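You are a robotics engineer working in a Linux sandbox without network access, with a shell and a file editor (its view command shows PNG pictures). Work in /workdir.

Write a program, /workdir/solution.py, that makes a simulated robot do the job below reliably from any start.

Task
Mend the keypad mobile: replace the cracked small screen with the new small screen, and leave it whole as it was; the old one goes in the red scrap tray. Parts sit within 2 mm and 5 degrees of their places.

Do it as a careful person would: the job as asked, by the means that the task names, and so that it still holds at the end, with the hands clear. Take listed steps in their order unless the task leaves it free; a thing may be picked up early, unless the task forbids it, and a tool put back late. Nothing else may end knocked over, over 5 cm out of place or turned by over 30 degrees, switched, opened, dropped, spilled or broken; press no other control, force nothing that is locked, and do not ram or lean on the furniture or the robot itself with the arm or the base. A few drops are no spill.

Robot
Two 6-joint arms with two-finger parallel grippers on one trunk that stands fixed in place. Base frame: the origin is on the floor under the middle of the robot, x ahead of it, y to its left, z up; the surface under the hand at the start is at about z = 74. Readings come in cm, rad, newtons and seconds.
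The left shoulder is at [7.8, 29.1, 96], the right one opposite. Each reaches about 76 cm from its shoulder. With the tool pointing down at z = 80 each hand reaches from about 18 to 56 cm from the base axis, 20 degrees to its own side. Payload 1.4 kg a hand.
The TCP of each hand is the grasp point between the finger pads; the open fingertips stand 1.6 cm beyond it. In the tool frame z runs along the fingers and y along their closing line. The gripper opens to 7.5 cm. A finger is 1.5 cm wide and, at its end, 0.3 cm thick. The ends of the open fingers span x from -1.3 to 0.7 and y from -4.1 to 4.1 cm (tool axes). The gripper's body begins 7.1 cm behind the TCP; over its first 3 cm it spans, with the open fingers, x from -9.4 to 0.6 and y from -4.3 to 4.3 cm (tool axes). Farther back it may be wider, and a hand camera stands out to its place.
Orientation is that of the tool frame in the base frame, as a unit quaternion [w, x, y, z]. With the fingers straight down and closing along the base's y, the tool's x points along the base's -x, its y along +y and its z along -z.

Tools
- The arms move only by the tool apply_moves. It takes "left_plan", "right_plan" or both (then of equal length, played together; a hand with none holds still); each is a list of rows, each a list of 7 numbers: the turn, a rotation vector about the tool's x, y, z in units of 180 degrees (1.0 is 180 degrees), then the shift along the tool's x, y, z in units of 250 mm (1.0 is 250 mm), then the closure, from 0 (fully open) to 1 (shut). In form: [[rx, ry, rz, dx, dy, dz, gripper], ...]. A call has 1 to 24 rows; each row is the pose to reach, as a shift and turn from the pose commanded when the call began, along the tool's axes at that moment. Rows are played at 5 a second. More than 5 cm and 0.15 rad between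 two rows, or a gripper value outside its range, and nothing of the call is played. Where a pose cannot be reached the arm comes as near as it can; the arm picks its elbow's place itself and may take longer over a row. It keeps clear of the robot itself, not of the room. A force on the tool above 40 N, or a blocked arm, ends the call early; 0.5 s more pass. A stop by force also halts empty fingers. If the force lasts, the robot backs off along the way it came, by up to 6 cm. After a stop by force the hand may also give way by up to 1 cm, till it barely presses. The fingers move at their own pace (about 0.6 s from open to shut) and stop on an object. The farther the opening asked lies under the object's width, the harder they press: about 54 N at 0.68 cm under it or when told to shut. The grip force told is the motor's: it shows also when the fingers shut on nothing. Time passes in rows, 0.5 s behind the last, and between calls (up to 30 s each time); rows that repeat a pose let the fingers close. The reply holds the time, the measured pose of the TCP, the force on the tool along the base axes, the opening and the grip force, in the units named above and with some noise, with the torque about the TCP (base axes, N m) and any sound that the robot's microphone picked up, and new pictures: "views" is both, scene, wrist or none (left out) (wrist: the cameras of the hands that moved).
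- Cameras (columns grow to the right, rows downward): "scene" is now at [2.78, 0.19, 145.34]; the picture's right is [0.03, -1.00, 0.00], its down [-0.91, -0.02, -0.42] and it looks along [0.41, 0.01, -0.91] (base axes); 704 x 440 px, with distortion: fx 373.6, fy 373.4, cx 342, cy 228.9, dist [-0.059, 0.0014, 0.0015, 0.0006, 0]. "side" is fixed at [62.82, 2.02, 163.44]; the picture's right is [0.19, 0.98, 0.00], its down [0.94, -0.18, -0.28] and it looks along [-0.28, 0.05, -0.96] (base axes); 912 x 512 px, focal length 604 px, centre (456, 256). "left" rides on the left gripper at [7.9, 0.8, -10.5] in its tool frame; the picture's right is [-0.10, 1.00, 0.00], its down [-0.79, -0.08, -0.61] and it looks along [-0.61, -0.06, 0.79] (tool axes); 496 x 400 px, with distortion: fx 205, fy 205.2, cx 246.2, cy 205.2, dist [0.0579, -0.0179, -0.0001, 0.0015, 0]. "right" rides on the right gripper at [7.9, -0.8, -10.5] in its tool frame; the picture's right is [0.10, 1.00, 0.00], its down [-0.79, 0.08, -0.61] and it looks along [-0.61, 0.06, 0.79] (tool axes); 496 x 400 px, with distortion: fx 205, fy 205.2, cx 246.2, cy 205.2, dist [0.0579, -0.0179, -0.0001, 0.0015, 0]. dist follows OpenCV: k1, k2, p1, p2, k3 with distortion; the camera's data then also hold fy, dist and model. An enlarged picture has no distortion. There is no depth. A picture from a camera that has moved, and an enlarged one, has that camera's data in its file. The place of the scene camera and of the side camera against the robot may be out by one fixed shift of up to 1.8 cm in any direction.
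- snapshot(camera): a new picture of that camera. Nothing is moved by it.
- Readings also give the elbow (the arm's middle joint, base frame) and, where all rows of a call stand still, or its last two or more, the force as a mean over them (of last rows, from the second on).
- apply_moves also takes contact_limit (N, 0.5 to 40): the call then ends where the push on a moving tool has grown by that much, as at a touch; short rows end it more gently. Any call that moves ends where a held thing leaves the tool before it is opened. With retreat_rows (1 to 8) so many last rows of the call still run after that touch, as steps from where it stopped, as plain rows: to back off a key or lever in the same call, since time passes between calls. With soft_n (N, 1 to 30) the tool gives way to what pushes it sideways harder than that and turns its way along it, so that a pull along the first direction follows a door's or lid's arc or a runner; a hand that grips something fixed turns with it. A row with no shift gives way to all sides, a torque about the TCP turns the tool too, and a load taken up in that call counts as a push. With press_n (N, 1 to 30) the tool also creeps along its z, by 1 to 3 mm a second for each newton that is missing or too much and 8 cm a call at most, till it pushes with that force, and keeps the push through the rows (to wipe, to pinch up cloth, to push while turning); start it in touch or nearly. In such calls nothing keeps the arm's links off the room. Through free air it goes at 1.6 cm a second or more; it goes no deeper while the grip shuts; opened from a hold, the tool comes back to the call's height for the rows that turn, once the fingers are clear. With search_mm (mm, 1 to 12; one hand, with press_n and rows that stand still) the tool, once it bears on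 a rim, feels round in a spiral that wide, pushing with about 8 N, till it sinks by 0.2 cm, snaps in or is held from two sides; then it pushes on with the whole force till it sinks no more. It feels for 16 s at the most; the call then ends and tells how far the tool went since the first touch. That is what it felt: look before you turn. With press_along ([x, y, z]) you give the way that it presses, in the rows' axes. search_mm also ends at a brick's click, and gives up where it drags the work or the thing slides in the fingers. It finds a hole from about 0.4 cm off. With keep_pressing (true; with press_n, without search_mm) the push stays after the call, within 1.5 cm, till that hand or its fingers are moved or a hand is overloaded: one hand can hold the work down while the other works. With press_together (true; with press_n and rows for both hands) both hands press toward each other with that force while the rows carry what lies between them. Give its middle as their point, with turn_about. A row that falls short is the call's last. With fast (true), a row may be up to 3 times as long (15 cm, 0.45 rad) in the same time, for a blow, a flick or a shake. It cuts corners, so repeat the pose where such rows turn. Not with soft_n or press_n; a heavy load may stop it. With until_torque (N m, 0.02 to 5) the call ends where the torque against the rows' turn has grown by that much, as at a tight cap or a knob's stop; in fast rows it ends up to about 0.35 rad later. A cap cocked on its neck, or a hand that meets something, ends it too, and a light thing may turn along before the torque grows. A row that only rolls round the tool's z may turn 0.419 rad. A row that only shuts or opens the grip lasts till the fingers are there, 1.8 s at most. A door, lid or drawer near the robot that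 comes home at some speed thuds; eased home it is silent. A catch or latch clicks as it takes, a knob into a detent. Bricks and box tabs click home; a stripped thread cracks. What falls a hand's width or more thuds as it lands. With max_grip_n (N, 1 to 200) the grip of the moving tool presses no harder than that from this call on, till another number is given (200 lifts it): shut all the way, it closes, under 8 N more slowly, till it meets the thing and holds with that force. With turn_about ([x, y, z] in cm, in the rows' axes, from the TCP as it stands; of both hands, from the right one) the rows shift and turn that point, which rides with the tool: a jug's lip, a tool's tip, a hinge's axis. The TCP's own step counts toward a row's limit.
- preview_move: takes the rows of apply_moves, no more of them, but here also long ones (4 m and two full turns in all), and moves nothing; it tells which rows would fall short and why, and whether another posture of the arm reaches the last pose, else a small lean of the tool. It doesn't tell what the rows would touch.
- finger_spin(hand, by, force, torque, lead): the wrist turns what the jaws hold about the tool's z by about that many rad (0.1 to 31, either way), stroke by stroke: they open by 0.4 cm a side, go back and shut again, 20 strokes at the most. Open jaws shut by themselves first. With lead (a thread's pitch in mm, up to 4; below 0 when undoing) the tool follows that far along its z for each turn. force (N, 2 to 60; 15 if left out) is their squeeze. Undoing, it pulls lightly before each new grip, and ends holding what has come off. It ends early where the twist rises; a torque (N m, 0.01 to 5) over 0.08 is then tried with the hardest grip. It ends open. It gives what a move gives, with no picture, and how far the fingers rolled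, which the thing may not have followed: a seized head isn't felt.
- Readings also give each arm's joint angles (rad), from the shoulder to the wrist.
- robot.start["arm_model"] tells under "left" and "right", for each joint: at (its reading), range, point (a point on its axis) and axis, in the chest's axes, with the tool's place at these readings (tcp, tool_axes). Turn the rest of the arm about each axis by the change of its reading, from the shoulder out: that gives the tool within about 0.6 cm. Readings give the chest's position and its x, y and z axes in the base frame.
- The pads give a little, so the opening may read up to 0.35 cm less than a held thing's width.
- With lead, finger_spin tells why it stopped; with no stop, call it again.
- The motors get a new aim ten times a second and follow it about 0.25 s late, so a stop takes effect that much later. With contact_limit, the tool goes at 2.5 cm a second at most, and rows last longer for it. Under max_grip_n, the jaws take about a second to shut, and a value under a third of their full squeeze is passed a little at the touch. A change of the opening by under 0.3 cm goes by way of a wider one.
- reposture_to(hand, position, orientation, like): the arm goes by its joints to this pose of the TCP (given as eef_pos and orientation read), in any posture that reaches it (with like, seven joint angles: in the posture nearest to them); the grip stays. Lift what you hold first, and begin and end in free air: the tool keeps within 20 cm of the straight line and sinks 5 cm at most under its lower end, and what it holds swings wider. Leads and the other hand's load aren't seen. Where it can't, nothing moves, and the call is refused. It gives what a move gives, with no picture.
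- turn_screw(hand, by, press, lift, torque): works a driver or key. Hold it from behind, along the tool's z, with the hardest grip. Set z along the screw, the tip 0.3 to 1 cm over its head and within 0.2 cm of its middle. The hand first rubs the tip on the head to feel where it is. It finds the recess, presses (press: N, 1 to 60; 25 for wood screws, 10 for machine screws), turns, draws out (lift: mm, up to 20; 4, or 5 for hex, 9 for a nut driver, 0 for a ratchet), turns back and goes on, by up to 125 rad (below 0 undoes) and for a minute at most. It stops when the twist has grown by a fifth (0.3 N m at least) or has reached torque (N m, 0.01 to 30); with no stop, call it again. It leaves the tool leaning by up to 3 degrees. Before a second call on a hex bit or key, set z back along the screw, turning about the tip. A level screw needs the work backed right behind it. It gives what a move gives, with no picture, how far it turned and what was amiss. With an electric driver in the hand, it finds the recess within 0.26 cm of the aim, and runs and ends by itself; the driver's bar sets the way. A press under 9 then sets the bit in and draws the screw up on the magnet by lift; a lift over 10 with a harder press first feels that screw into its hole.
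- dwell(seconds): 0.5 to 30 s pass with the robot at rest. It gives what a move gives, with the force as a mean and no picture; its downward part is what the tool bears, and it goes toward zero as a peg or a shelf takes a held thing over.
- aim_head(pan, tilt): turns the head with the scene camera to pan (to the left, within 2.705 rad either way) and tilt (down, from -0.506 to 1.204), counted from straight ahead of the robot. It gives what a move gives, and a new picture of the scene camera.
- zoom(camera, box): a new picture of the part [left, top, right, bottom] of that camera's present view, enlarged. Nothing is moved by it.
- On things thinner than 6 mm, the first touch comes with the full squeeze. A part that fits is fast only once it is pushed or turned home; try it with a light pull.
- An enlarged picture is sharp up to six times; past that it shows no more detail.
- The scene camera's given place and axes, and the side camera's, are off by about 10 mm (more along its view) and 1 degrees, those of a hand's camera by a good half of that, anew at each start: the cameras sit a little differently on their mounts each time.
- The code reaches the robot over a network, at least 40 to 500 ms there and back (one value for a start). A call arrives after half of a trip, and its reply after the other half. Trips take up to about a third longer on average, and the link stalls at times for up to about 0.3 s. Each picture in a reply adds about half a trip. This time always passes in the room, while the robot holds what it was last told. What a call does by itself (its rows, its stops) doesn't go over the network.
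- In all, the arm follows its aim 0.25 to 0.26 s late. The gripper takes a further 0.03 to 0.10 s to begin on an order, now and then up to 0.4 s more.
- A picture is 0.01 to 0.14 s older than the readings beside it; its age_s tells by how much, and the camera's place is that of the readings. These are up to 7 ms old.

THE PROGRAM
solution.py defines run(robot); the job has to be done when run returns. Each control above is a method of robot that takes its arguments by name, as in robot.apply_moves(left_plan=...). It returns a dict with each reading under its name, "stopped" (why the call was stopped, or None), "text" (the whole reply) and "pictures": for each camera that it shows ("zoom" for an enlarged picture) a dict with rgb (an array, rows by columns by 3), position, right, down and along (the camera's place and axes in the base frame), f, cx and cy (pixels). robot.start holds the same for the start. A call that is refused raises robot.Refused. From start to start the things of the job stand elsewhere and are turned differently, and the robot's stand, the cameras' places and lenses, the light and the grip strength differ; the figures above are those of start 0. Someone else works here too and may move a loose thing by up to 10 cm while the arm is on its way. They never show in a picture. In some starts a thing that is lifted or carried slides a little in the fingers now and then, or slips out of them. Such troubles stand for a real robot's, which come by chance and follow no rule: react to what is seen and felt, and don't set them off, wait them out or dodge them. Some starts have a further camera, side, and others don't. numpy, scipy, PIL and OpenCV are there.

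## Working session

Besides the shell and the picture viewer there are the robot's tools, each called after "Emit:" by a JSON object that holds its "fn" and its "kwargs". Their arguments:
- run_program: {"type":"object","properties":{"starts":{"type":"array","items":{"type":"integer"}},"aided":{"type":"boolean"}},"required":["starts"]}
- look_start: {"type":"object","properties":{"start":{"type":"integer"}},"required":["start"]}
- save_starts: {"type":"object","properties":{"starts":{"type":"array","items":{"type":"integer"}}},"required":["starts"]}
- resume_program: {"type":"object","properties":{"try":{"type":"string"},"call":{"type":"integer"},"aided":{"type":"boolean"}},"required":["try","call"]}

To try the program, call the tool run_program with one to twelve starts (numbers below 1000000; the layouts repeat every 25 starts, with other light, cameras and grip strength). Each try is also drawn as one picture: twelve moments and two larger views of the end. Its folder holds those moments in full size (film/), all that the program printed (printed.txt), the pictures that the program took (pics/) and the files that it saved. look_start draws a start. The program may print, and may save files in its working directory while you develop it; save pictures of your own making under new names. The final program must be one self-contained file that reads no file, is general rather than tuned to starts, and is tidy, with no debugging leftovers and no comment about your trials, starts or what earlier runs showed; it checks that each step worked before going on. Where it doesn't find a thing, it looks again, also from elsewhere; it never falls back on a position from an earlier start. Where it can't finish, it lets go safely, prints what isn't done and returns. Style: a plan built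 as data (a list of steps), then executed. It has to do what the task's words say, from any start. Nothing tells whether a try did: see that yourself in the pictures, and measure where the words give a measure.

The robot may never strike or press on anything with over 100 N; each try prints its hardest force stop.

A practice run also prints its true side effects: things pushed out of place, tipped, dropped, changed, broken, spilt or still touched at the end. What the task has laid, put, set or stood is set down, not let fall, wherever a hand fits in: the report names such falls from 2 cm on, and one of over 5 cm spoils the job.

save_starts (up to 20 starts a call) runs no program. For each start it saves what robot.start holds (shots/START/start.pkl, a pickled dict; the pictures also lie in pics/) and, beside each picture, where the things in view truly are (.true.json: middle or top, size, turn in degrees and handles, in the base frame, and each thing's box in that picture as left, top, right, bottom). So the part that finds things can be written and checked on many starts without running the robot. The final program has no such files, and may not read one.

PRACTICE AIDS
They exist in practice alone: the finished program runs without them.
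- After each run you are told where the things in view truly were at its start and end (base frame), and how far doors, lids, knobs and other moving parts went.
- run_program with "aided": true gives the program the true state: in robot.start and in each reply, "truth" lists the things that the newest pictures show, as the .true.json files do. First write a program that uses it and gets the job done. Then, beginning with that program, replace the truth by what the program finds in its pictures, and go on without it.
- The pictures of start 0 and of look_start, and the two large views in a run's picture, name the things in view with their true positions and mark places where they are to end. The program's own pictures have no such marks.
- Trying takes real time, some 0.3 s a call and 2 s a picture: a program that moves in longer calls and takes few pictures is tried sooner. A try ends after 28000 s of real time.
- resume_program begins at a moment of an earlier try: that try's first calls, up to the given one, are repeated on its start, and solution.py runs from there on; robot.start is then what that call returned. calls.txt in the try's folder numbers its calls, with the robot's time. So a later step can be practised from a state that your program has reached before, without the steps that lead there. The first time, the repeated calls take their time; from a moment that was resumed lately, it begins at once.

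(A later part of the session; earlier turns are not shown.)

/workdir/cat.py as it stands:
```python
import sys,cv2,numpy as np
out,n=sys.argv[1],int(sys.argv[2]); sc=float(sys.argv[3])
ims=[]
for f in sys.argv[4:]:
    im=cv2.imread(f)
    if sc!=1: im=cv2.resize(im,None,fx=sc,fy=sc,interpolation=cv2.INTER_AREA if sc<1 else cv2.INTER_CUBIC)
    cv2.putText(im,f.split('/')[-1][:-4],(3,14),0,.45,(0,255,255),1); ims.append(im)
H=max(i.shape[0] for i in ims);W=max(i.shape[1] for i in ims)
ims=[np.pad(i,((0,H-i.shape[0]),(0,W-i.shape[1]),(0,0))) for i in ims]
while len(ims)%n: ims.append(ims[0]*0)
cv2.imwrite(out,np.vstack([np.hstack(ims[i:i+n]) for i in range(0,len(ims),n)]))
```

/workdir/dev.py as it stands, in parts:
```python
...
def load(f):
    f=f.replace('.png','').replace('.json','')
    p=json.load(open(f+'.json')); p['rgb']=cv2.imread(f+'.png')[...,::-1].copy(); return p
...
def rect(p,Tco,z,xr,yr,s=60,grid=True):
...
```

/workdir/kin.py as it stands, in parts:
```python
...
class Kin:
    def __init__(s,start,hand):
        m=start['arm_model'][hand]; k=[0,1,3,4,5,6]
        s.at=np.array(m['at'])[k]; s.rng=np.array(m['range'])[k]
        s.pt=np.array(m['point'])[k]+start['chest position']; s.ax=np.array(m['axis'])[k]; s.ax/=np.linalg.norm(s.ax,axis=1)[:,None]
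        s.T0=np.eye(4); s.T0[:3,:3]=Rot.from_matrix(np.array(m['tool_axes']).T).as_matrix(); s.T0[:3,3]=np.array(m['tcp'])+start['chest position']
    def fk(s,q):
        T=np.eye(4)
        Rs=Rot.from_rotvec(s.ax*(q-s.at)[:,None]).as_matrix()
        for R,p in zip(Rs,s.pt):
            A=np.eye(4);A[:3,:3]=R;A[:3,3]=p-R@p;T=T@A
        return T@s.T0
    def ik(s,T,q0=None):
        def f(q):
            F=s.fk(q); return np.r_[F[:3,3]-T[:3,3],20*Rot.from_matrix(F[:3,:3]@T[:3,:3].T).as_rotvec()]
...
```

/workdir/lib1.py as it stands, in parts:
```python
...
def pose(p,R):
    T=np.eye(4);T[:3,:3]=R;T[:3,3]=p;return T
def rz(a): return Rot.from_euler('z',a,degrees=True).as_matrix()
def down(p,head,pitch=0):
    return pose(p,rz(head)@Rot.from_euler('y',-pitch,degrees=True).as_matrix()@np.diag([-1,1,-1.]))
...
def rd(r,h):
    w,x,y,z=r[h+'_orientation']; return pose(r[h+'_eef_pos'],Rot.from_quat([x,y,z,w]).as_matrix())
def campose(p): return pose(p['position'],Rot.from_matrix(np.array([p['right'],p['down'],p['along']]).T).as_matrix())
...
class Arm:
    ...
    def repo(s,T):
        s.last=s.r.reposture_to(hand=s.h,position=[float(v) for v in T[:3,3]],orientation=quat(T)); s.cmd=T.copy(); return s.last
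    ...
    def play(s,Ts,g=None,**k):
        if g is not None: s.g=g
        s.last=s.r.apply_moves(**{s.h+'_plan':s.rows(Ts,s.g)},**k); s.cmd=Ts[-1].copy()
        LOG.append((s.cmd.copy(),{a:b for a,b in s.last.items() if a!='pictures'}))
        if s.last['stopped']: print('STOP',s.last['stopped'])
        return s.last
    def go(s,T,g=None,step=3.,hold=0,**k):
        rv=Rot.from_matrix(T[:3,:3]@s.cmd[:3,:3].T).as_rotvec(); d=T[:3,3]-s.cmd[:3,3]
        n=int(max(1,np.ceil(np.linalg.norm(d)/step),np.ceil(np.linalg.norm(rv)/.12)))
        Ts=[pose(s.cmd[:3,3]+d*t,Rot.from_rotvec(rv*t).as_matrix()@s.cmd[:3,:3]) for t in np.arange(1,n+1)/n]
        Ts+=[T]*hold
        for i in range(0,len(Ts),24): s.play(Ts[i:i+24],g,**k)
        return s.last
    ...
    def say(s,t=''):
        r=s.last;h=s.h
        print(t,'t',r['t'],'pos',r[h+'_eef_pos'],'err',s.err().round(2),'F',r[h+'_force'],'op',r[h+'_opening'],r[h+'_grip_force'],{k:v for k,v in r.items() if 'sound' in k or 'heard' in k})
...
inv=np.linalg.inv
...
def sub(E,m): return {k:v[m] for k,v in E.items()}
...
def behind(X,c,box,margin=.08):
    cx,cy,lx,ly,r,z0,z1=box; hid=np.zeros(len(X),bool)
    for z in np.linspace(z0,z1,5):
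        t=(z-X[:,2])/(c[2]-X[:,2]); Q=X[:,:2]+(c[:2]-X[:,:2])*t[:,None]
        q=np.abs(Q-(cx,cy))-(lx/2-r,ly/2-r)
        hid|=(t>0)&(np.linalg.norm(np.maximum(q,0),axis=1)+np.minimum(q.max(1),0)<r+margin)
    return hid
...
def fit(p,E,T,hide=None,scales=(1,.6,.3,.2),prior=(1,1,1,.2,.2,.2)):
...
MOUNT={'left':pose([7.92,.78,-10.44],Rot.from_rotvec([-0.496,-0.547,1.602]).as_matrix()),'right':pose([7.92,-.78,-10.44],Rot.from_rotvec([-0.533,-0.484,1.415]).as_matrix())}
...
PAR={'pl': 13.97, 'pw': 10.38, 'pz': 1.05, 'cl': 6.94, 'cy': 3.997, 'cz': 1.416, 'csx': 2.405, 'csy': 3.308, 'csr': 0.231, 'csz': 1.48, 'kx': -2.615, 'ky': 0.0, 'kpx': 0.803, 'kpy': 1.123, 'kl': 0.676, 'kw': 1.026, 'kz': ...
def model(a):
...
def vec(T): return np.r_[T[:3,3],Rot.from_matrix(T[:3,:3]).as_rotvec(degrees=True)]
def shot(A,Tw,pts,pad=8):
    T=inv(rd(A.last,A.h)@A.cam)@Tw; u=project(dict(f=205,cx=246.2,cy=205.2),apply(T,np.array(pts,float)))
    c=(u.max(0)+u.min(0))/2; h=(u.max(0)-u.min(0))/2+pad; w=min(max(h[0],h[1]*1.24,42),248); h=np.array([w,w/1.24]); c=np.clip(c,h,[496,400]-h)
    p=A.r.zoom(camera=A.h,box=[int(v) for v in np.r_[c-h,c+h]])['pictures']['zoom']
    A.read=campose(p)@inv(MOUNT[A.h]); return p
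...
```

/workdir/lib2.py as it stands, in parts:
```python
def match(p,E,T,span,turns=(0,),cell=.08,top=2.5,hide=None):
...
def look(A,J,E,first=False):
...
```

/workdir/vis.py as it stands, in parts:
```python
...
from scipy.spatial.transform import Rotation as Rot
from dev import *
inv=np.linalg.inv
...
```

View /workdir/v/a.png

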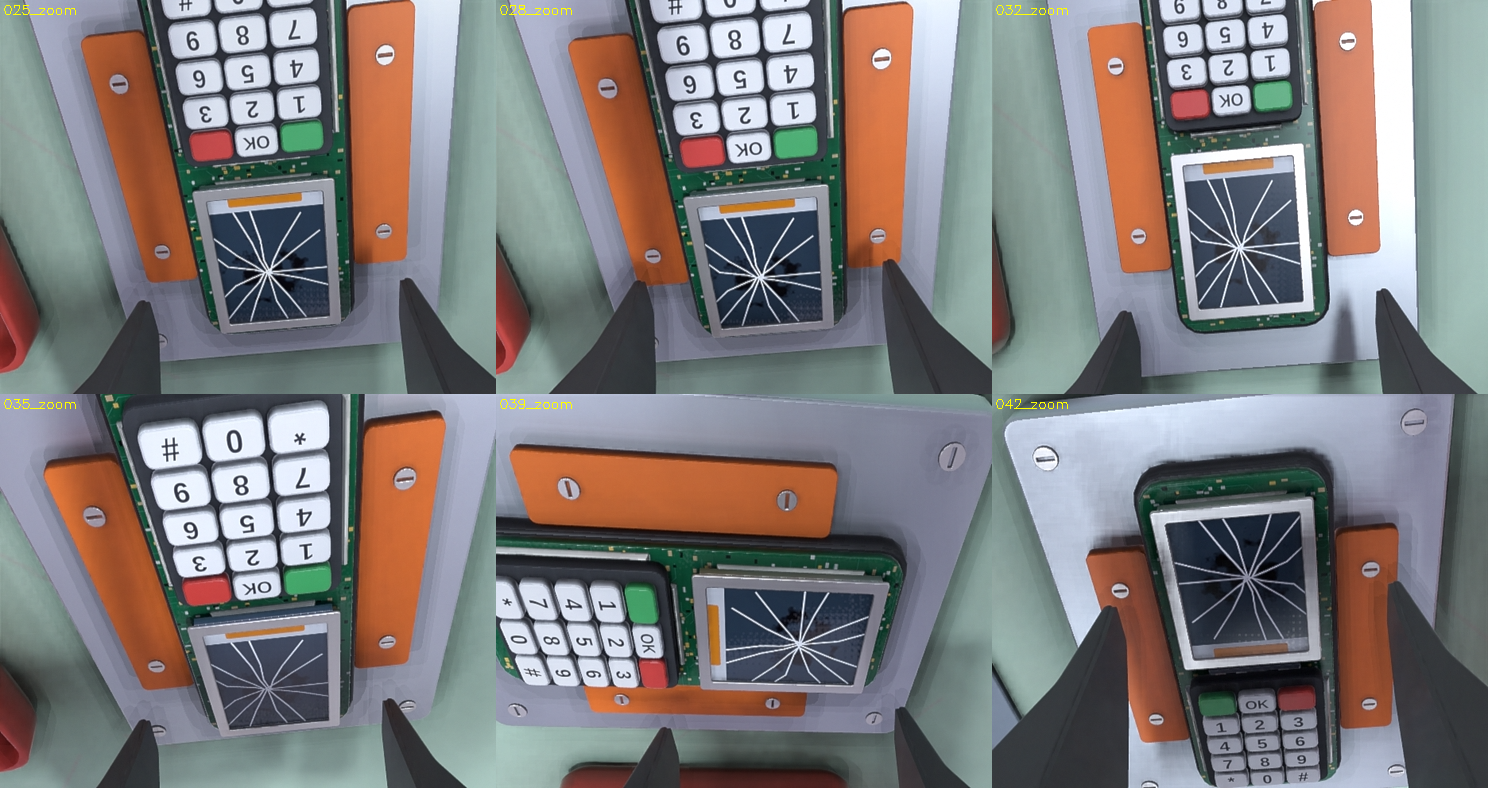

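```bash
cd /workdir && cat > m1.py <<'E'
exec(open('lib1.py').read().replace('from dev import *',''));exec(open('lib2.py').read())
from dev import *
E=model(PAR); E=sub(E,np.isin(E['tag'],['plate','clamp','screw','key']))
def hide(E,X,u,T): return np.isin(E['tag'],['plate','clamp','screw'])&behind(X,inv(T)[:3,3],(0,0,11.2,4.8,.9,1.1,1.9))
Tw=pose([38.4,9.4,74],rz(45)); out=[]
for i in (25,28,32,35,39,42,46):
    p=load(f'runs/009_start0/pics/{i:03d}_zoom'); T=inv(campose(p))@Tw
    s,T=match(p,E,T,3,(-6,-3,0,3,6),.1,1.8,hide); T,f=fit(p,E,T,hide,(1.5,1,.6,.4,.3,.2)); print(i,s,f['s'],f['ok'].mean(),inv(T)[:3,3]); out.append((p,T))
pickle.dump(out,open('v/open.pkl','wb'))
ims=[rect(p,T,2.3,(-.8,6),(-2.8,2.8),100) for p,T in out]
cv2.imwrite('v/a.png',np.vstack([np.hstack([ims[i] for i in (1,2)]),np.hstack([ims[i] for i in (4,5)])]))
E
python3 m1.py; python3 - <<'E'
import json
for t in json.load(open('/workdir/shots/0/pics/000_scene.true.json')) if 0 else []: print(t)
E
ls shots/0 shots/0/pics; python3 -c "
import json;d=json.load(open('/workdir/shots/0/pics/000_side.true.json'))
for t in (d if isinstance(d,list) else d.get('things',d)): print(t)" | cut -c1-260 | head -40
```

```text
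25 0.5691235 0.3 0.839622641509434 [-6.152  1.041 17.016]
28 0.54705364 0.3 0.839622641509434 [-6.114  0.971 15.635]
32 0.6130754 0.3 0.7421383647798742 [ 1.732  1.348 19.326]
35 0.5236092 0.3 0.89937106918239 [-9.277  0.703 12.283]
39 0.4315452 1.2221783667857655 0.36792452830188677 [ 2.584  8.637 12.116]
42 0.49214384 0.3163779451762264 0.7389937106918238 [11.399 -1.291 15.744]
46 0.5819594 0.3 0.8584905660377359 [12.951 -1.292 12.533]
shots/0:
pics
start.pkl

shots/0/pics:
000_left.json
000_left.png
000_left.true.json
000_right.json
000_right.png
000_right.true.json
000_scene.json
000_scene.png
000_scene.true.json
000_side.json
000_side.png
000_side.true.json
{'name': 'keypad', 'centre': [36.6, 7.6, 76.2], 'size': [3.8, 4.4, 0.8], 'yaw': -45.0, 'tilt': 0, 'foot_top_z': [75.8, 76.6], 'box': [446, 240, 481, 272]}
{'name': 'new small screen', 'centre': [20.9, 10.1, 75.2], 'size': [3.4, 4.4, 0.4], 'yaw': -41.0, 'tilt': 0, 'foot_top_z': [75.0, 75.4], 'box': [441, 147, 476, 177]}
{'name': 'front cover', 'centre': [38.4, 9.4, 76.0], 'size': [4.8, 11.2, 0.9], 'yaw': -45.0, 'tilt': 0, 'foot_top_z': [75.6, 76.5], 'box': [440, 234, 516, 297]}
{'name': 'cracked small screen', 'centre': [40.2, 11.2, 76.0], 'size': [3.4, 4.4, 0.4], 'yaw': -45.0, 'tilt': 0, 'foot_top_z': [75.8, 76.2], 'box': [477, 260, 510, 290]}
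{'name': 'scrap', 'top': [47.6, 0.2, 74.4], 'size': [8.9, 11.4], 'yaw': -45.0}
{'name': 'parts mat', 'centre': [26.7, 16.7, 74.5], 'size': [10.4, 25.0, 1.0], 'yaw': -41.0, 'tilt': 0, 'foot_top_z': [74.0, 75.0], 'box': [427, 131, 591, 253]}
{'name': 'charging port board', 'centre': [19.3, 27.8, 75.2], 'size': [2.5, 1.8, 0.4], 'yaw': -48.0, 'tilt': 0, 'foot_top_z': [75.0, 75.4]}
{'name': 'earpiece', 'centre': [15.6, 24.1, 75.2], 'size': [1.1, 1.3, 0.5], 'yaw': -42.0, 'tilt': 0, 'foot_top_z': [75.0, 75.5]}
{'name': 'fingerprint sensor plate', 'centre': [23.0, 31.5, 75.0], 'size': [5.1, 2.2, 0.5], 'yaw': -47.0, 'tilt': 0, 'foot_top_z': [74.8, 75.3], 'box': [578, 139, 606, 165]}
{'name': 'red scrap tray', 'centre': [47.6, 0.2, 75.1], 'size': [9.5, 12.0, 2.2], 'yaw': -45.0, 'tilt': 0, 'foot_top_z': [74.0, 76.2], 'box': [379, 292, 479, 387]}
{'name': 'small main board', 'centre': [26.8, 35.3, 75.2], 'size': [4.8, 2.2, 0.4], 'yaw': -43.0, 'tilt': 0, 'foot_top_z': [75.0, 75.4], 'box': [609, 151, 635, 181]}
{'name': 'parts mat', 'centre': [16.5, 30.6, 74.5], 'size': [16.4, 26.0, 1.0], 'yaw': -45.0, 'tilt': 0, 'foot_top_z': [74.0, 75.0], 'box': [495, 92, 668, 195]}
{'name': 'twin camera', 'centre': [14.6, 34.7, 75.3], 'size': [2.4, 1.3, 0.7], 'yaw': -49.0, 'tilt': 0, 'foot_top_z': [75.0, 75.7], 'box': [594, 95, 605, 106]}
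{'name': 'compact battery', 'centre': [19.9, 39.9, 75.3], 'size': [5.1, 5.6, 0.6], 'yaw': -47.0, 'tilt': 0, 'foot_top_z': [75.0, 75.6], 'box': [615, 101, 661, 143]}
{'name': 'leaflet', 'centre': [63.7, 30.4, 87.3], 'size': [42.0, 19.3, 26.5], 'yaw': -41.0, 'tilt': 0, 'foot_top_z': [74.0, 100.5], 'box': [532, 248, 865, 512]}
```

View /workdir/v/a.png

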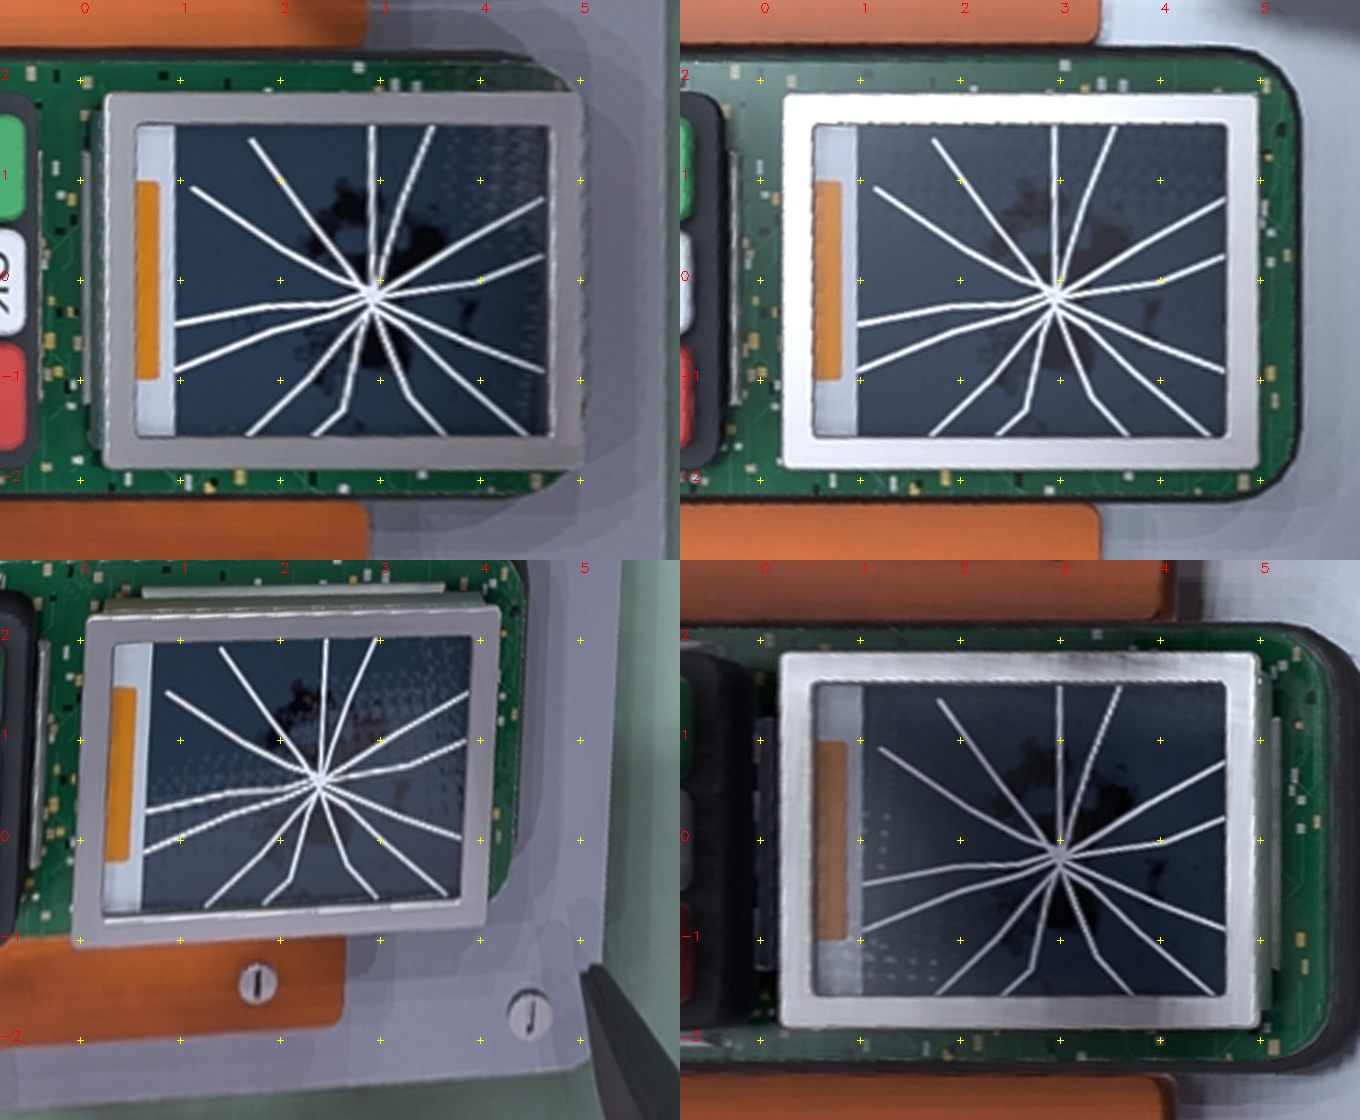

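```bash
cd /workdir && cat > exp.py <<'E'
def dith(A,K,T):
    band=np.array([2,4.5,7,3,2,2.5])*1e-3
    q,_=K.ik(T); A.play([K.fk(q+band*a*(-1)**(k//2)) for k,a in enumerate(np.linspace(2.5,0,20))])
def servo(A,J,E,G,n=4,tol=.04):
    for i in range(n):
        T=J@G if i==0 else pose(A.cmd[:3,3]+(J@G)[:3,3]-A.read[:3,3],(J@G)[:3,:3])
        A.go(T); dith(A,A.K,T)
        J=look(A,J,E); e=vec(A.inj@inv(G)); e[:3]=A.inj[:3,3]-G[:3,3]
        print('servo',e.round(2),A.last[A.h+'_force'])
        if np.abs(e[:3]).max()<tol: break
    return J
def hide(E,X,u,T): return np.isin(E['tag'],['plate','clamp','screw'])&behind(X,inv(T)[:3,3],(0,0,11.2,4.8,.9,1.1,1.9))
def run(robot):
    L=Arm(robot,'left'); L.K=Kin(dict(arm_model=ARM,**{'chest position':[0.01,0,96]}),'left')
    J=pose([38.4,9.4,74],rz(45)); E=model(PAR); E=sub(E,np.isin(E['tag'],['plate','clamp','screw','key']))
    L.repo(J@down([2.6,0,6],0)); L.cam=pose([8.735,1.0,-11.06],np.eye(3))
    L.cam[:3,:3]=Rot.from_rotvec(np.radians([.13,.33,-.06])).inv().as_matrix()@MOUNT['left'][:3,:3]
    J=look(L,J,E,True); print(vec(J))
    SP=[(x,y,z) for x in(-.5,5.5) for y in(-2.6,2.6) for z in(1.8,2.5)]
    L.g=1-4.4/7.5
    J=servo(L,J,E,down([2.6,0,4.4],0),2)
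    J=servo(L,J,E,down([2.6,0,2.05+1.6],0),3); shot(L,J,SP)
    L.go(L.cmd,g=1,hold=6,max_grip_n=20); L.say('grip clip'); look(L,J,E); print(vec(L.inj));shot(L,J,SP)
    T=L.cmd.copy()
    for dz in(.3,.6,.9,1.2,1.6,2.5):
        L.go(pose(T[:3,3]+[0,0,dz],T[:3,:3]),hold=2); L.say(dz)
    shot(L,J@pose([0,0,2.5],np.eye(3)),SP)
    L.go(J@down([2.6,0,7],0)); shot(L,J@pose([0,0,3.4],np.eye(3)),SP)
    L.go(J@down([10.5,0,7],0)); L.go(J@down([10.5,0,3],0));L.go(J@down([10.5,0,1.3],0),step=.2,contact_limit=3); L.say('down')
    L.cmd=rd(L.last,'left'); 
    L.go(L.cmd,g=.35,hold=3); shot(L,J@pose([7.9,0,-1.8],np.eye(3)),SP)
    L.repo(J@down([10.5,0,5],0)); shot(L,J@pose([7.9,0,-1.8],np.eye(3)),SP)
    L.go(J@down([2.6,0,6],0)); L.g=1-4.2/7.5
    J=servo(L,J,E,down([2.6,0,4.4],0),2); shot(L,J,SP)
    J=servo(L,J,E,down([2.6,0,2.0+1.6],0),3); shot(L,J,SP)
    L.go(L.cmd,g=1,hold=6,max_grip_n=12); L.say('grip screen'); look(L,J,E); print(vec(L.inj));shot(L,J,SP)
    T=L.cmd.copy()
    for dz in(.3,.6,.9,1.2,2.5):
        L.go(pose(T[:3,3]+[0,0,dz],T[:3,:3]),hold=2); L.say(dz)
    shot(L,J@pose([0,0,2.5],np.eye(3)),SP)
    L.go(J@down([2.6,0,7],0)); L.go(J@down([-3,-11,7],0)); L.go(J@down([-3,-11,3],0));L.go(J@down([-3,-11,1.5],0),step=.2,contact_limit=3); L.say('down')
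    L.cmd=rd(L.last,'left'); L.go(L.cmd,g=.35,hold=3); L.repo(J@down([-3,-11,7],0)); L.go(L.cmd,g=0,hold=3,views='wrist')
    SP=[(x,y,z) for x in(-3,6) for y in(-4.2,4.2) for z in(1,2.5)]
    for G in (down([2.6,0,6],0),down([2.6,0,4.5],0,0),down([5,0,6],0,-25),down([3,0,5],0,20),down([2.6,-2,5],-80,15),down([2.6,0,5],180,0),down([1,0,5],180,20)):
        try: L.repo(J@G)
        except robot.Refused: continue
        L.last=robot.dwell(seconds=.5); shot(L,J,SP,10)
    L.repo(J@down([2.6,0,6],0))
E
python3 - <<'E'
import pickle
s=pickle.load(open('shots/0/start.pkl','rb'))
open('arm0.py','w').write('ARM='+repr(s['arm_model'])+'\n'); print(s['arm_model'], s.keys())
E
cat lib1.py lib2.py kin.py arm0.py exp.py | grep -v 'from dev import' > solution.py; head -c 300 runs/009_start0/printed.txt; ls runs
```

```text
{'left': {'at': [0.45553, 0.12863, 0.0, 1.61007, 1.41668, 1.56783, 0.45344], 'range': [[-2.58309, 3.01942], [-1.53589, 2.05949], [0.0, 0.0], [0.03491, 3.05433], [-1.53589, 1.53589], [0.03491, 3.10669], [-2.05949, 2.05949]], 'point': [[6.0, 30.0, -4.09], [7.79, 29.12, 0.0], [7.79, 29.12, 0.0], [10.84, 27.63, 26.18], [33.43, 16.56, 28.0], [36.89, 14.87, 20.55], [33.29, 16.62, 17.07]], 'axis': [[0.0, 0.0, -1.0], [0.44, 0.898, 0.0], [0.0, 0.0, 0.0], [0.44, 0.898, 0.0], [0.44, 0.898, 0.0], [0.8979, -0.4399, -0.0137], [0.0136, -0.0034, 0.9999]], 'slides': [False, False, False, False, False, False, False], 'tcp': [28.71, 16.67, 4.04], 'tool_axes': [[-0.9999, 0.002, 0.0136], [0.0021, 1.0, 0.0034], [-0.0136, 0.0034, -0.9999]]}, 'right': {'at': [0.81786, 0.39375, 0.0, 1.43309, 1.31598, 1.56713, 0.81716], 'range': [[-2.58309, 3.01942], [-1.53589, 2.05949], [0.0, 0.0], [0.03491, 3.05433], [-1.53589, 1.53589], [0.03491, 3.10669], [-2.05949, 2.05949]], 'point': [[6.0, -30.0, -4.09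], [7.37, -28.54, 0.0], [7.37, -28.54, 0.0], [14.29, -21.15, 24.38], [31.54, -2.74, 23.98], [34.24, 0.13, 16.57], [31.52, -2.75, 13.05]], 'axis': [[0.0, 0.0, 1.0], [-0.7297, 0.6838, 0.0], [0.0, 0.0, 0.0], [-0.7297, 0.6838, 0.0], [-0.7297, 0.6838, 0.0], [-0.6838, -0.7297, 0.0012], [-0.0035, 0.0016, -1.0]], 'slides': [False, False, False, False, False, False, False], 'tcp': [27.08, -2.73, -0.04], 'tool_axes': [[-1.0, -0.0008, 0.0035], [-0.0008, 1.0, 0.0016], [-0.0035, 0.0016, -1.0]]}} dict_keys(['stopped', 'text', 't', 'left_eef_pos', 'left_orientation', 'left_force', 'left_ft_torque', 'left_opening', 'left_grip_force', 'left_joint angles', 'left_elbow', 'right_eef_pos', 'right_orientation', 'right_force', 'right_ft_torque', 'right_opening', 'right_grip_force', 'right_joint angles', 'right_elbow', 'chest position', 'chest axes', 'head pan, tilt', 'pictures', 'arm_model'])
  look 0.78 0.97
[38.104 10.343 73.685  2.892  2.56  46.963]
  look 0.77 0.96
servo [-0.04  0.35  0.05 -0.32  0.12 -0.02] J [38.4  10.13 73.74  3.14  2.5  46.94] mount [ 0.01  0.05  0.02 -0.17 -0.07 -0.02] [-0.4, -0.2, 0.8]
  look 0.77 0.96
servo [ 0.12  0.17 -0.08 -0.1  -0.13  0.08] J [38.34 10.05 003_start14
004_start0
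005_start0
006_start14
006_start21
006_start7
006_start8
007_start0
008_start0
009_start0
```

Emit:
{"fn": "resume_program", "kwargs": {"try": "009_start0", "call": 21}}

```text
start 0: the program ran to its end; ended at 148 s after 90 calls; force stops 0; side effects: none; picture: runs/010_start0/film.png
truly, at the start (base frame, cm): keypad middle [36.6, 7.6, 76.2], turned -45.0 degrees; new small screen middle [20.9, 10.1, 75.2], turned -41.0 degrees; front cover middle [38.4, 9.4, 76.0], turned -45.0 degrees; cracked small screen middle [40.2, 11.2, 76.0], turned -45.0 degrees; scrap top [47.6, 0.2, 74.4], turned -45.0 degrees; parts mat middle [26.7, 16.7, 74.5], turned -41.0 degrees; charging port board middle [19.3, 27.8, 75.2], turned -48.0 degrees; earpiece middle [15.6, 24.1, 75.2], turned -42.0 degrees; fingerprint sensor plate middle [23.0, 31.5, 75.0], turned -47.0 degrees; red scrap tray middle [47.6, 0.2, 75.1], turned -45.0 degrees; small main board middle [26.8, 35.3, 75.2], turned -43.0 degrees; parts mat middle [16.5, 30.6, 74.5], turned -45.0 degrees; twin camera middle [14.6, 34.7, 75.3], turned -49.0 degrees; compact battery middle [19.9, 39.9, 75.3], turned -47.0 degrees; leaflet middle [63.7, 30.4, 87.3], turned -41.0 degrees
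truly, at the end (base frame, cm): keypad middle [36.6, 7.6, 76.2], turned -45.0 degrees; new small screen middle [20.9, 10.1, 75.2], turned -41.0 degrees; screen clip middle [45.5, 17.2, 74.2], turned -45.0 degrees; front cover middle [30.4, 20.5, 74.8], turned -45.0 degrees; cracked small screen middle [40.2, 11.2, 76.0], turned -45.0 degrees; scrap top [47.2, 0.5, 74.4], turned -45.0 degrees; red scrap tray middle [47.2, 0.5, 75.1], turned -45.0 degrees; parts mat middle [26.7, 16.7, 74.5], turned -41.0 degrees; fingerprint sensor plate middle [23.0, 31.5, 75.0], turned -47.0 degrees; charging port board middle [19.3, 27.8, 75.2], turned -48.0 degrees; small main board middle [26.8, 35.3, 75.2], turned -43.0 degrees; leaflet middle [63.7, 30.4, 87.3], turned -41.0 degrees; parts mat middle [16.5, 30.6, 74.5], turned -45.0 degrees; twin camera middle [14.6, 34.7, 75.3], turned -49.0 degrees; compact battery middle [19.9, 39.9, 75.3], turned -47.0 degrees
, 11.63, 77.47] err [-0.04  0.   -0.26  0.09  0.11 -0.02] F [-0.3, -0.4, -1.0] op 3.69 16.2 {}
0.6 t 57.9 pos [40.45, 11.64, 77.75] err [-0.02  0.01 -0.28 -0.01  0.07 -0.01] F [0.4, -0.6, 0.0] op 3.69 16.5 {}
0.9 t 59.3 pos [40.25, 11.72, 77.95] err [-0.22  0.09 -0.38  0.21  0.41 -0.02] F [0.3, 0.2, -0.4] op 3.69 15.8 {}
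1.2 t 60.6 pos [40.34, 11.69, 78.33] err [-0.13  0.06 -0.3   0.15  0.26 -0.02] F [0.5, 0.2, -0.4] op 3.69 15.6 {}
1.6 t 61.9 pos [40.3, 11.68, 78.69] err [-0.17  0.05 -0.34  0.15  0.26 -0.02] F [-0.2, -1.1, -0.8] op 3.69 16.3 {}
2.5 t 63.2 pos [40.28, 11.72, 79.55] err [-0.19  0.09 -0.38  0.15  0.26 -0.02] F [0.7, -0.7, 0.4] op 3.69 16.1 {}
STOP stopped in row 7 (left hand): the force on the tool changed by as much as was asked; the commanded pose now lies on the row's line, as far along as the tool got
down t 69.4 pos [45.67, 17.43, 75.71] err [-0.   -0.09  0.82 -0.21 -0.02  0.01] F [0.8, -1.1, -0.4] op 3.69 16.4 {}
  look 0.81 0.96
servo [ 0.    0.04 -0.11  0.22  0.06 -0.06] [0.5, -0.8, -0.3]
  look 0.81 0.96
servo [-0.03  0.01 -0.07  0.15  0.02  0.05] [0.2, 0.2, 0.0]
  look 0.81 0.94
servo [ 0.1   0.07  0.06  0.06 -0.09  0.16] [0.4, 0.3, -0.1]
  look 0.81 0.94
servo [-0.01 -0.01 -0.08 -0.08  0.01  0.04] [0.2, 0.9, -0.7]
  look 0.82 0.94
servo [-0.07  0.05  0.01  0.02 -0.01  0.04] [-0.1, -0.3, 0.5]
grip screen t 108.6 pos [40.44, 11.62, 77.4] err [ 0.05 -0.03  0.04 -0.14 -0.12  0.11] F [0.5, 0.3, -0.3] op 3.72 11.4 {}
  look 0.8 0.93
[   2.537    0.003    3.611    0.107 -179.967    0.179]
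0.3 t 110.8 pos [40.42, 11.63, 77.41] err [ 0.03 -0.02 -0.25 -0.18 -0.02  0.11] F [0.9, -0.6, -1.6] op 3.72 10.9 {}
0.6 t 112.1 pos [40.39, 11.64, 77.42] err [-0.   -0.01 -0.54 -0.18 -0.02  0.11] F [-0.2, 0.3, -2.8] op 3.72 10.3 {}
0.9 t 113.4 pos [40.36, 11.65, 77.47] err [-0.03  0.   -0.79 -0.02  0.18  0.11] F [-0.2, -0.3, -4.3] op 3.66 8.4 {}
STOP stopped in row 3 (left hand): the held thing left the tool; the commanded pose is now the measured one
1.2 t 114.6 pos [40.34, 11.68, 78.15] err [-0.05  0.03 -0.41  0.04  0.33  0.01] F [-2.2, 0.3, 0.7] op 2.85 0.0 {}
2.5 t 116.0 pos [40.13, 11.75, 79.15] err [-0.26  0.1  -0.71  0.26  0.68  0.  ] F [-1.2, 0.0, -0.3] op 1.49 0.2 {}
STOP stopped in row 2 (left hand): the force on the tool changed by as much as was asked; the commanded pose now lies on the row's line, as far along as the tool got
down t 121.5 pos [44.75, 0.06, 76.01] err [ 0.29 -0.06  1.34  0.05 -0.22  0.01] F [0.0, -0.1, -0.1] op 0.02 41.7 {}
```

```bash
cd /workdir && grep -v '  look' runs/010_start0/printed.txt | head -24; ls runs/010_start0/pics/*zoom.png | wc -l;  ls runs/010_start0/pics/*.png | xargs -n1 basename | tr '\n' ' '; python3 cat.py v/a.png 5 .75 $(ls runs/010_start0/pics/*zoom.png | tail -n +5 | head -25)
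```

```text
[38.318  9.906 73.755  2.675  2.713 46.772]
servo [-0.03  0.04 -0.   -0.19  0.12  0.04] [0.0, 0.1, 0.2]
servo [ 0.01  0.11 -0.2   0.04  0.04 -0.02] [-0.3, -0.1, -0.1]
servo [ 0.01  0.13 -0.05  0.15  0.02 -0.02] [-0.1, 0.0, 0.6]
servo [-0.02  0.03 -0.01  0.29  0.01  0.12] [-0.1, -0.2, 0.5]
grip clip t 54.5 pos [40.52, 11.6, 77.47] err [ 0.05 -0.03  0.04 -0.07 -0.09 -0.01] F [0.5, 0.5, 1.8] op 3.69 16.3 {}
[  2.61   -0.052   3.672  -0.028 179.951   0.149]
0.3 t 56.6 pos [40.43, 11.63, 77.47] err [-0.04  0.   -0.26  0.09  0.11 -0.02] F [-0.3, -0.4, -1.0] op 3.69 16.2 {}
0.6 t 57.9 pos [40.45, 11.64, 77.75] err [-0.02  0.01 -0.28 -0.01  0.07 -0.01] F [0.4, -0.6, 0.0] op 3.69 16.5 {}
0.9 t 59.3 pos [40.25, 11.72, 77.95] err [-0.22  0.09 -0.38  0.21  0.41 -0.02] F [0.3, 0.2, -0.4] op 3.69 15.8 {}
1.2 t 60.6 pos [40.34, 11.69, 78.33] err [-0.13  0.06 -0.3   0.15  0.26 -0.02] F [0.5, 0.2, -0.4] op 3.69 15.6 {}
1.6 t 61.9 pos [40.3, 11.68, 78.69] err [-0.17  0.05 -0.34  0.15  0.26 -0.02] F [-0.2, -1.1, -0.8] op 3.69 16.3 {}
2.5 t 63.2 pos [40.28, 11.72, 79.55] err [-0.19  0.09 -0.38  0.15  0.26 -0.02] F [0.7, -0.7, 0.4] op 3.69 16.1 {}
STOP stopped in row 7 (left hand): the force on the tool changed by as much as was asked; the commanded pose now lies on the row's line, as far along as the tool got
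down t 69.4 pos [45.67, 17.43, 75.71] err [-0.   -0.09  0.82 -0.21 -0.02  0.01] F [0.8, -1.1, -0.4] op 3.69 16.4 {}
servo [ 0.    0.04 -0.11  0.22  0.06 -0.06] [0.5, -0.8, -0.3]
servo [-0.03  0.01 -0.07  0.15  0.02  0.05] [0.2, 0.2, 0.0]
servo [ 0.1   0.07  0.06  0.06 -0.09  0.16] [0.4, 0.3, -0.1]
servo [-0.01 -0.01 -0.08 -0.08  0.01  0.04] [0.2, 0.9, -0.7]
servo [-0.07  0.05  0.01  0.02 -0.01  0.04] [-0.1, -0.3, 0.5]
grip screen t 108.6 pos [40.44, 11.62, 77.4] err [ 0.05 -0.03  0.04 -0.14 -0.12  0.11] F [0.5, 0.3, -0.3] op 3.72 11.4 {}
[   2.537    0.003    3.611    0.107 -179.967    0.179]
0.3 t 110.8 pos [40.42, 11.63, 77.41] err [ 0.03 -0.02 -0.25 -0.18 -0.02  0.11] F [0.9, -0.6, -1.6] op 3.72 10.9 {}
0.6 t 112.1 pos [40.39, 11.64, 77.42] err [-0.   -0.01 -0.54 -0.18 -0.02  0.11] F [-0.2, 0.3, -2.8] op 3.72 10.3 {}
30
026_zoom.png 028_zoom.png 032_zoom.png 036_zoom.png 040_zoom.png 044_zoom.png 045_zoom.png 047_zoom.png 048_zoom.png 057_zoom.png 059_zoom.png 065_zoom.png 067_zoom.png 073_zoom.png 077_zoom.png 078_zoom.png 082_zoom.png 086_zoom.png 090_zoom.png 091_zoom.png 093_zoom.png 094_zoom.png 101_zoom.png 109_left.png 113_zoom.png 116_zoom.png 120_zoom.png 123_zoom.png 126_zoom.png 130_zoom.png 133_zoom.png 
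```

View /workdir/v/a.png

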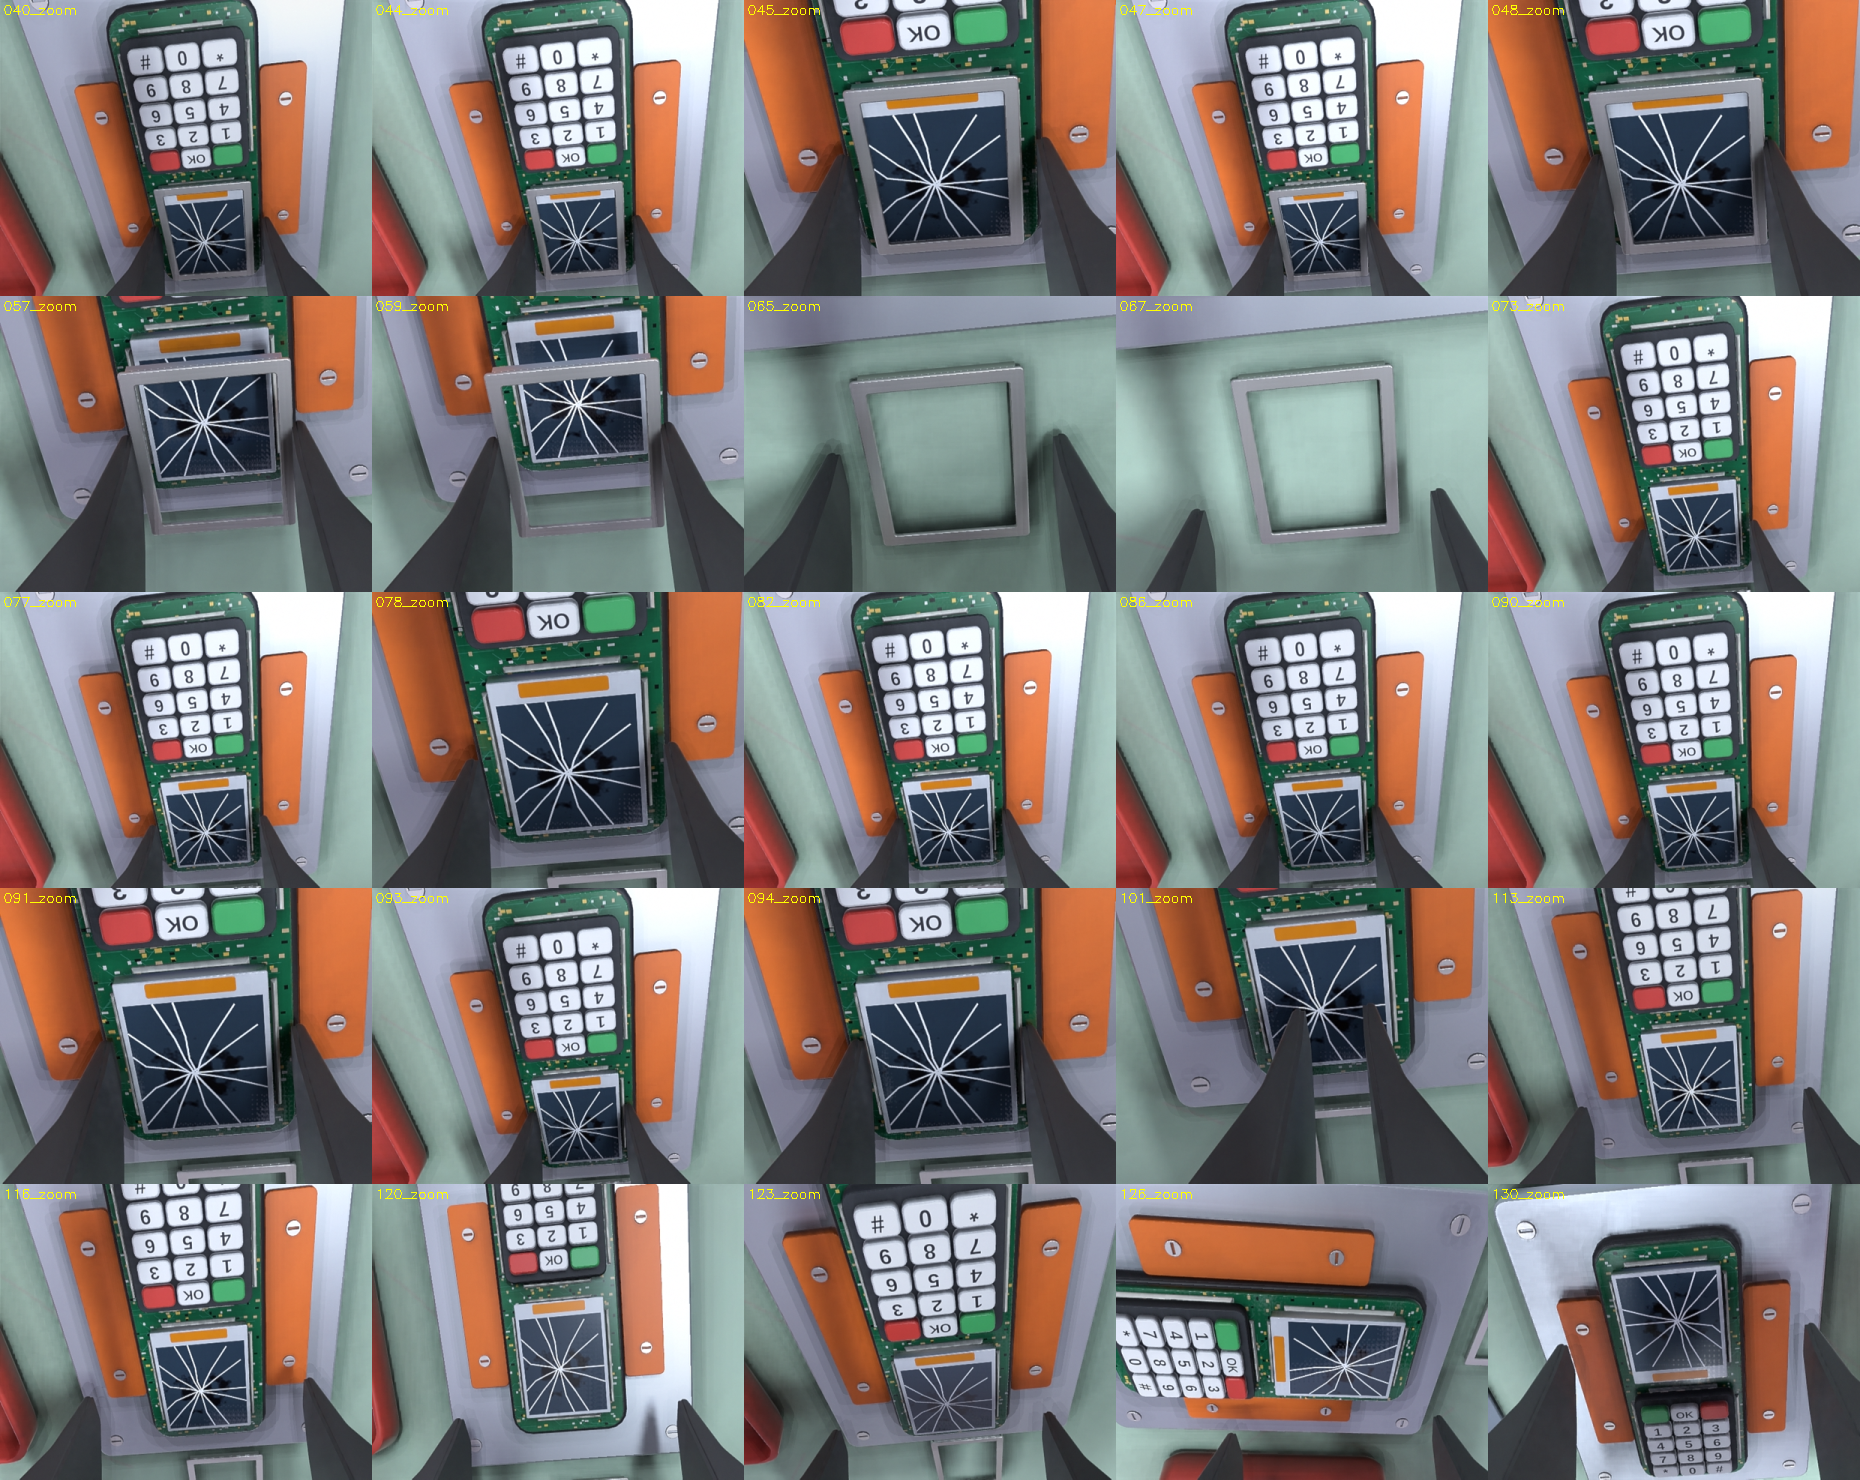

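```bash
cd /workdir && python3 cat.py v/a.png 2 1.8 runs/010_start0/pics/{078,094,057,126}_zoom.png
```

```text
(no output)
```

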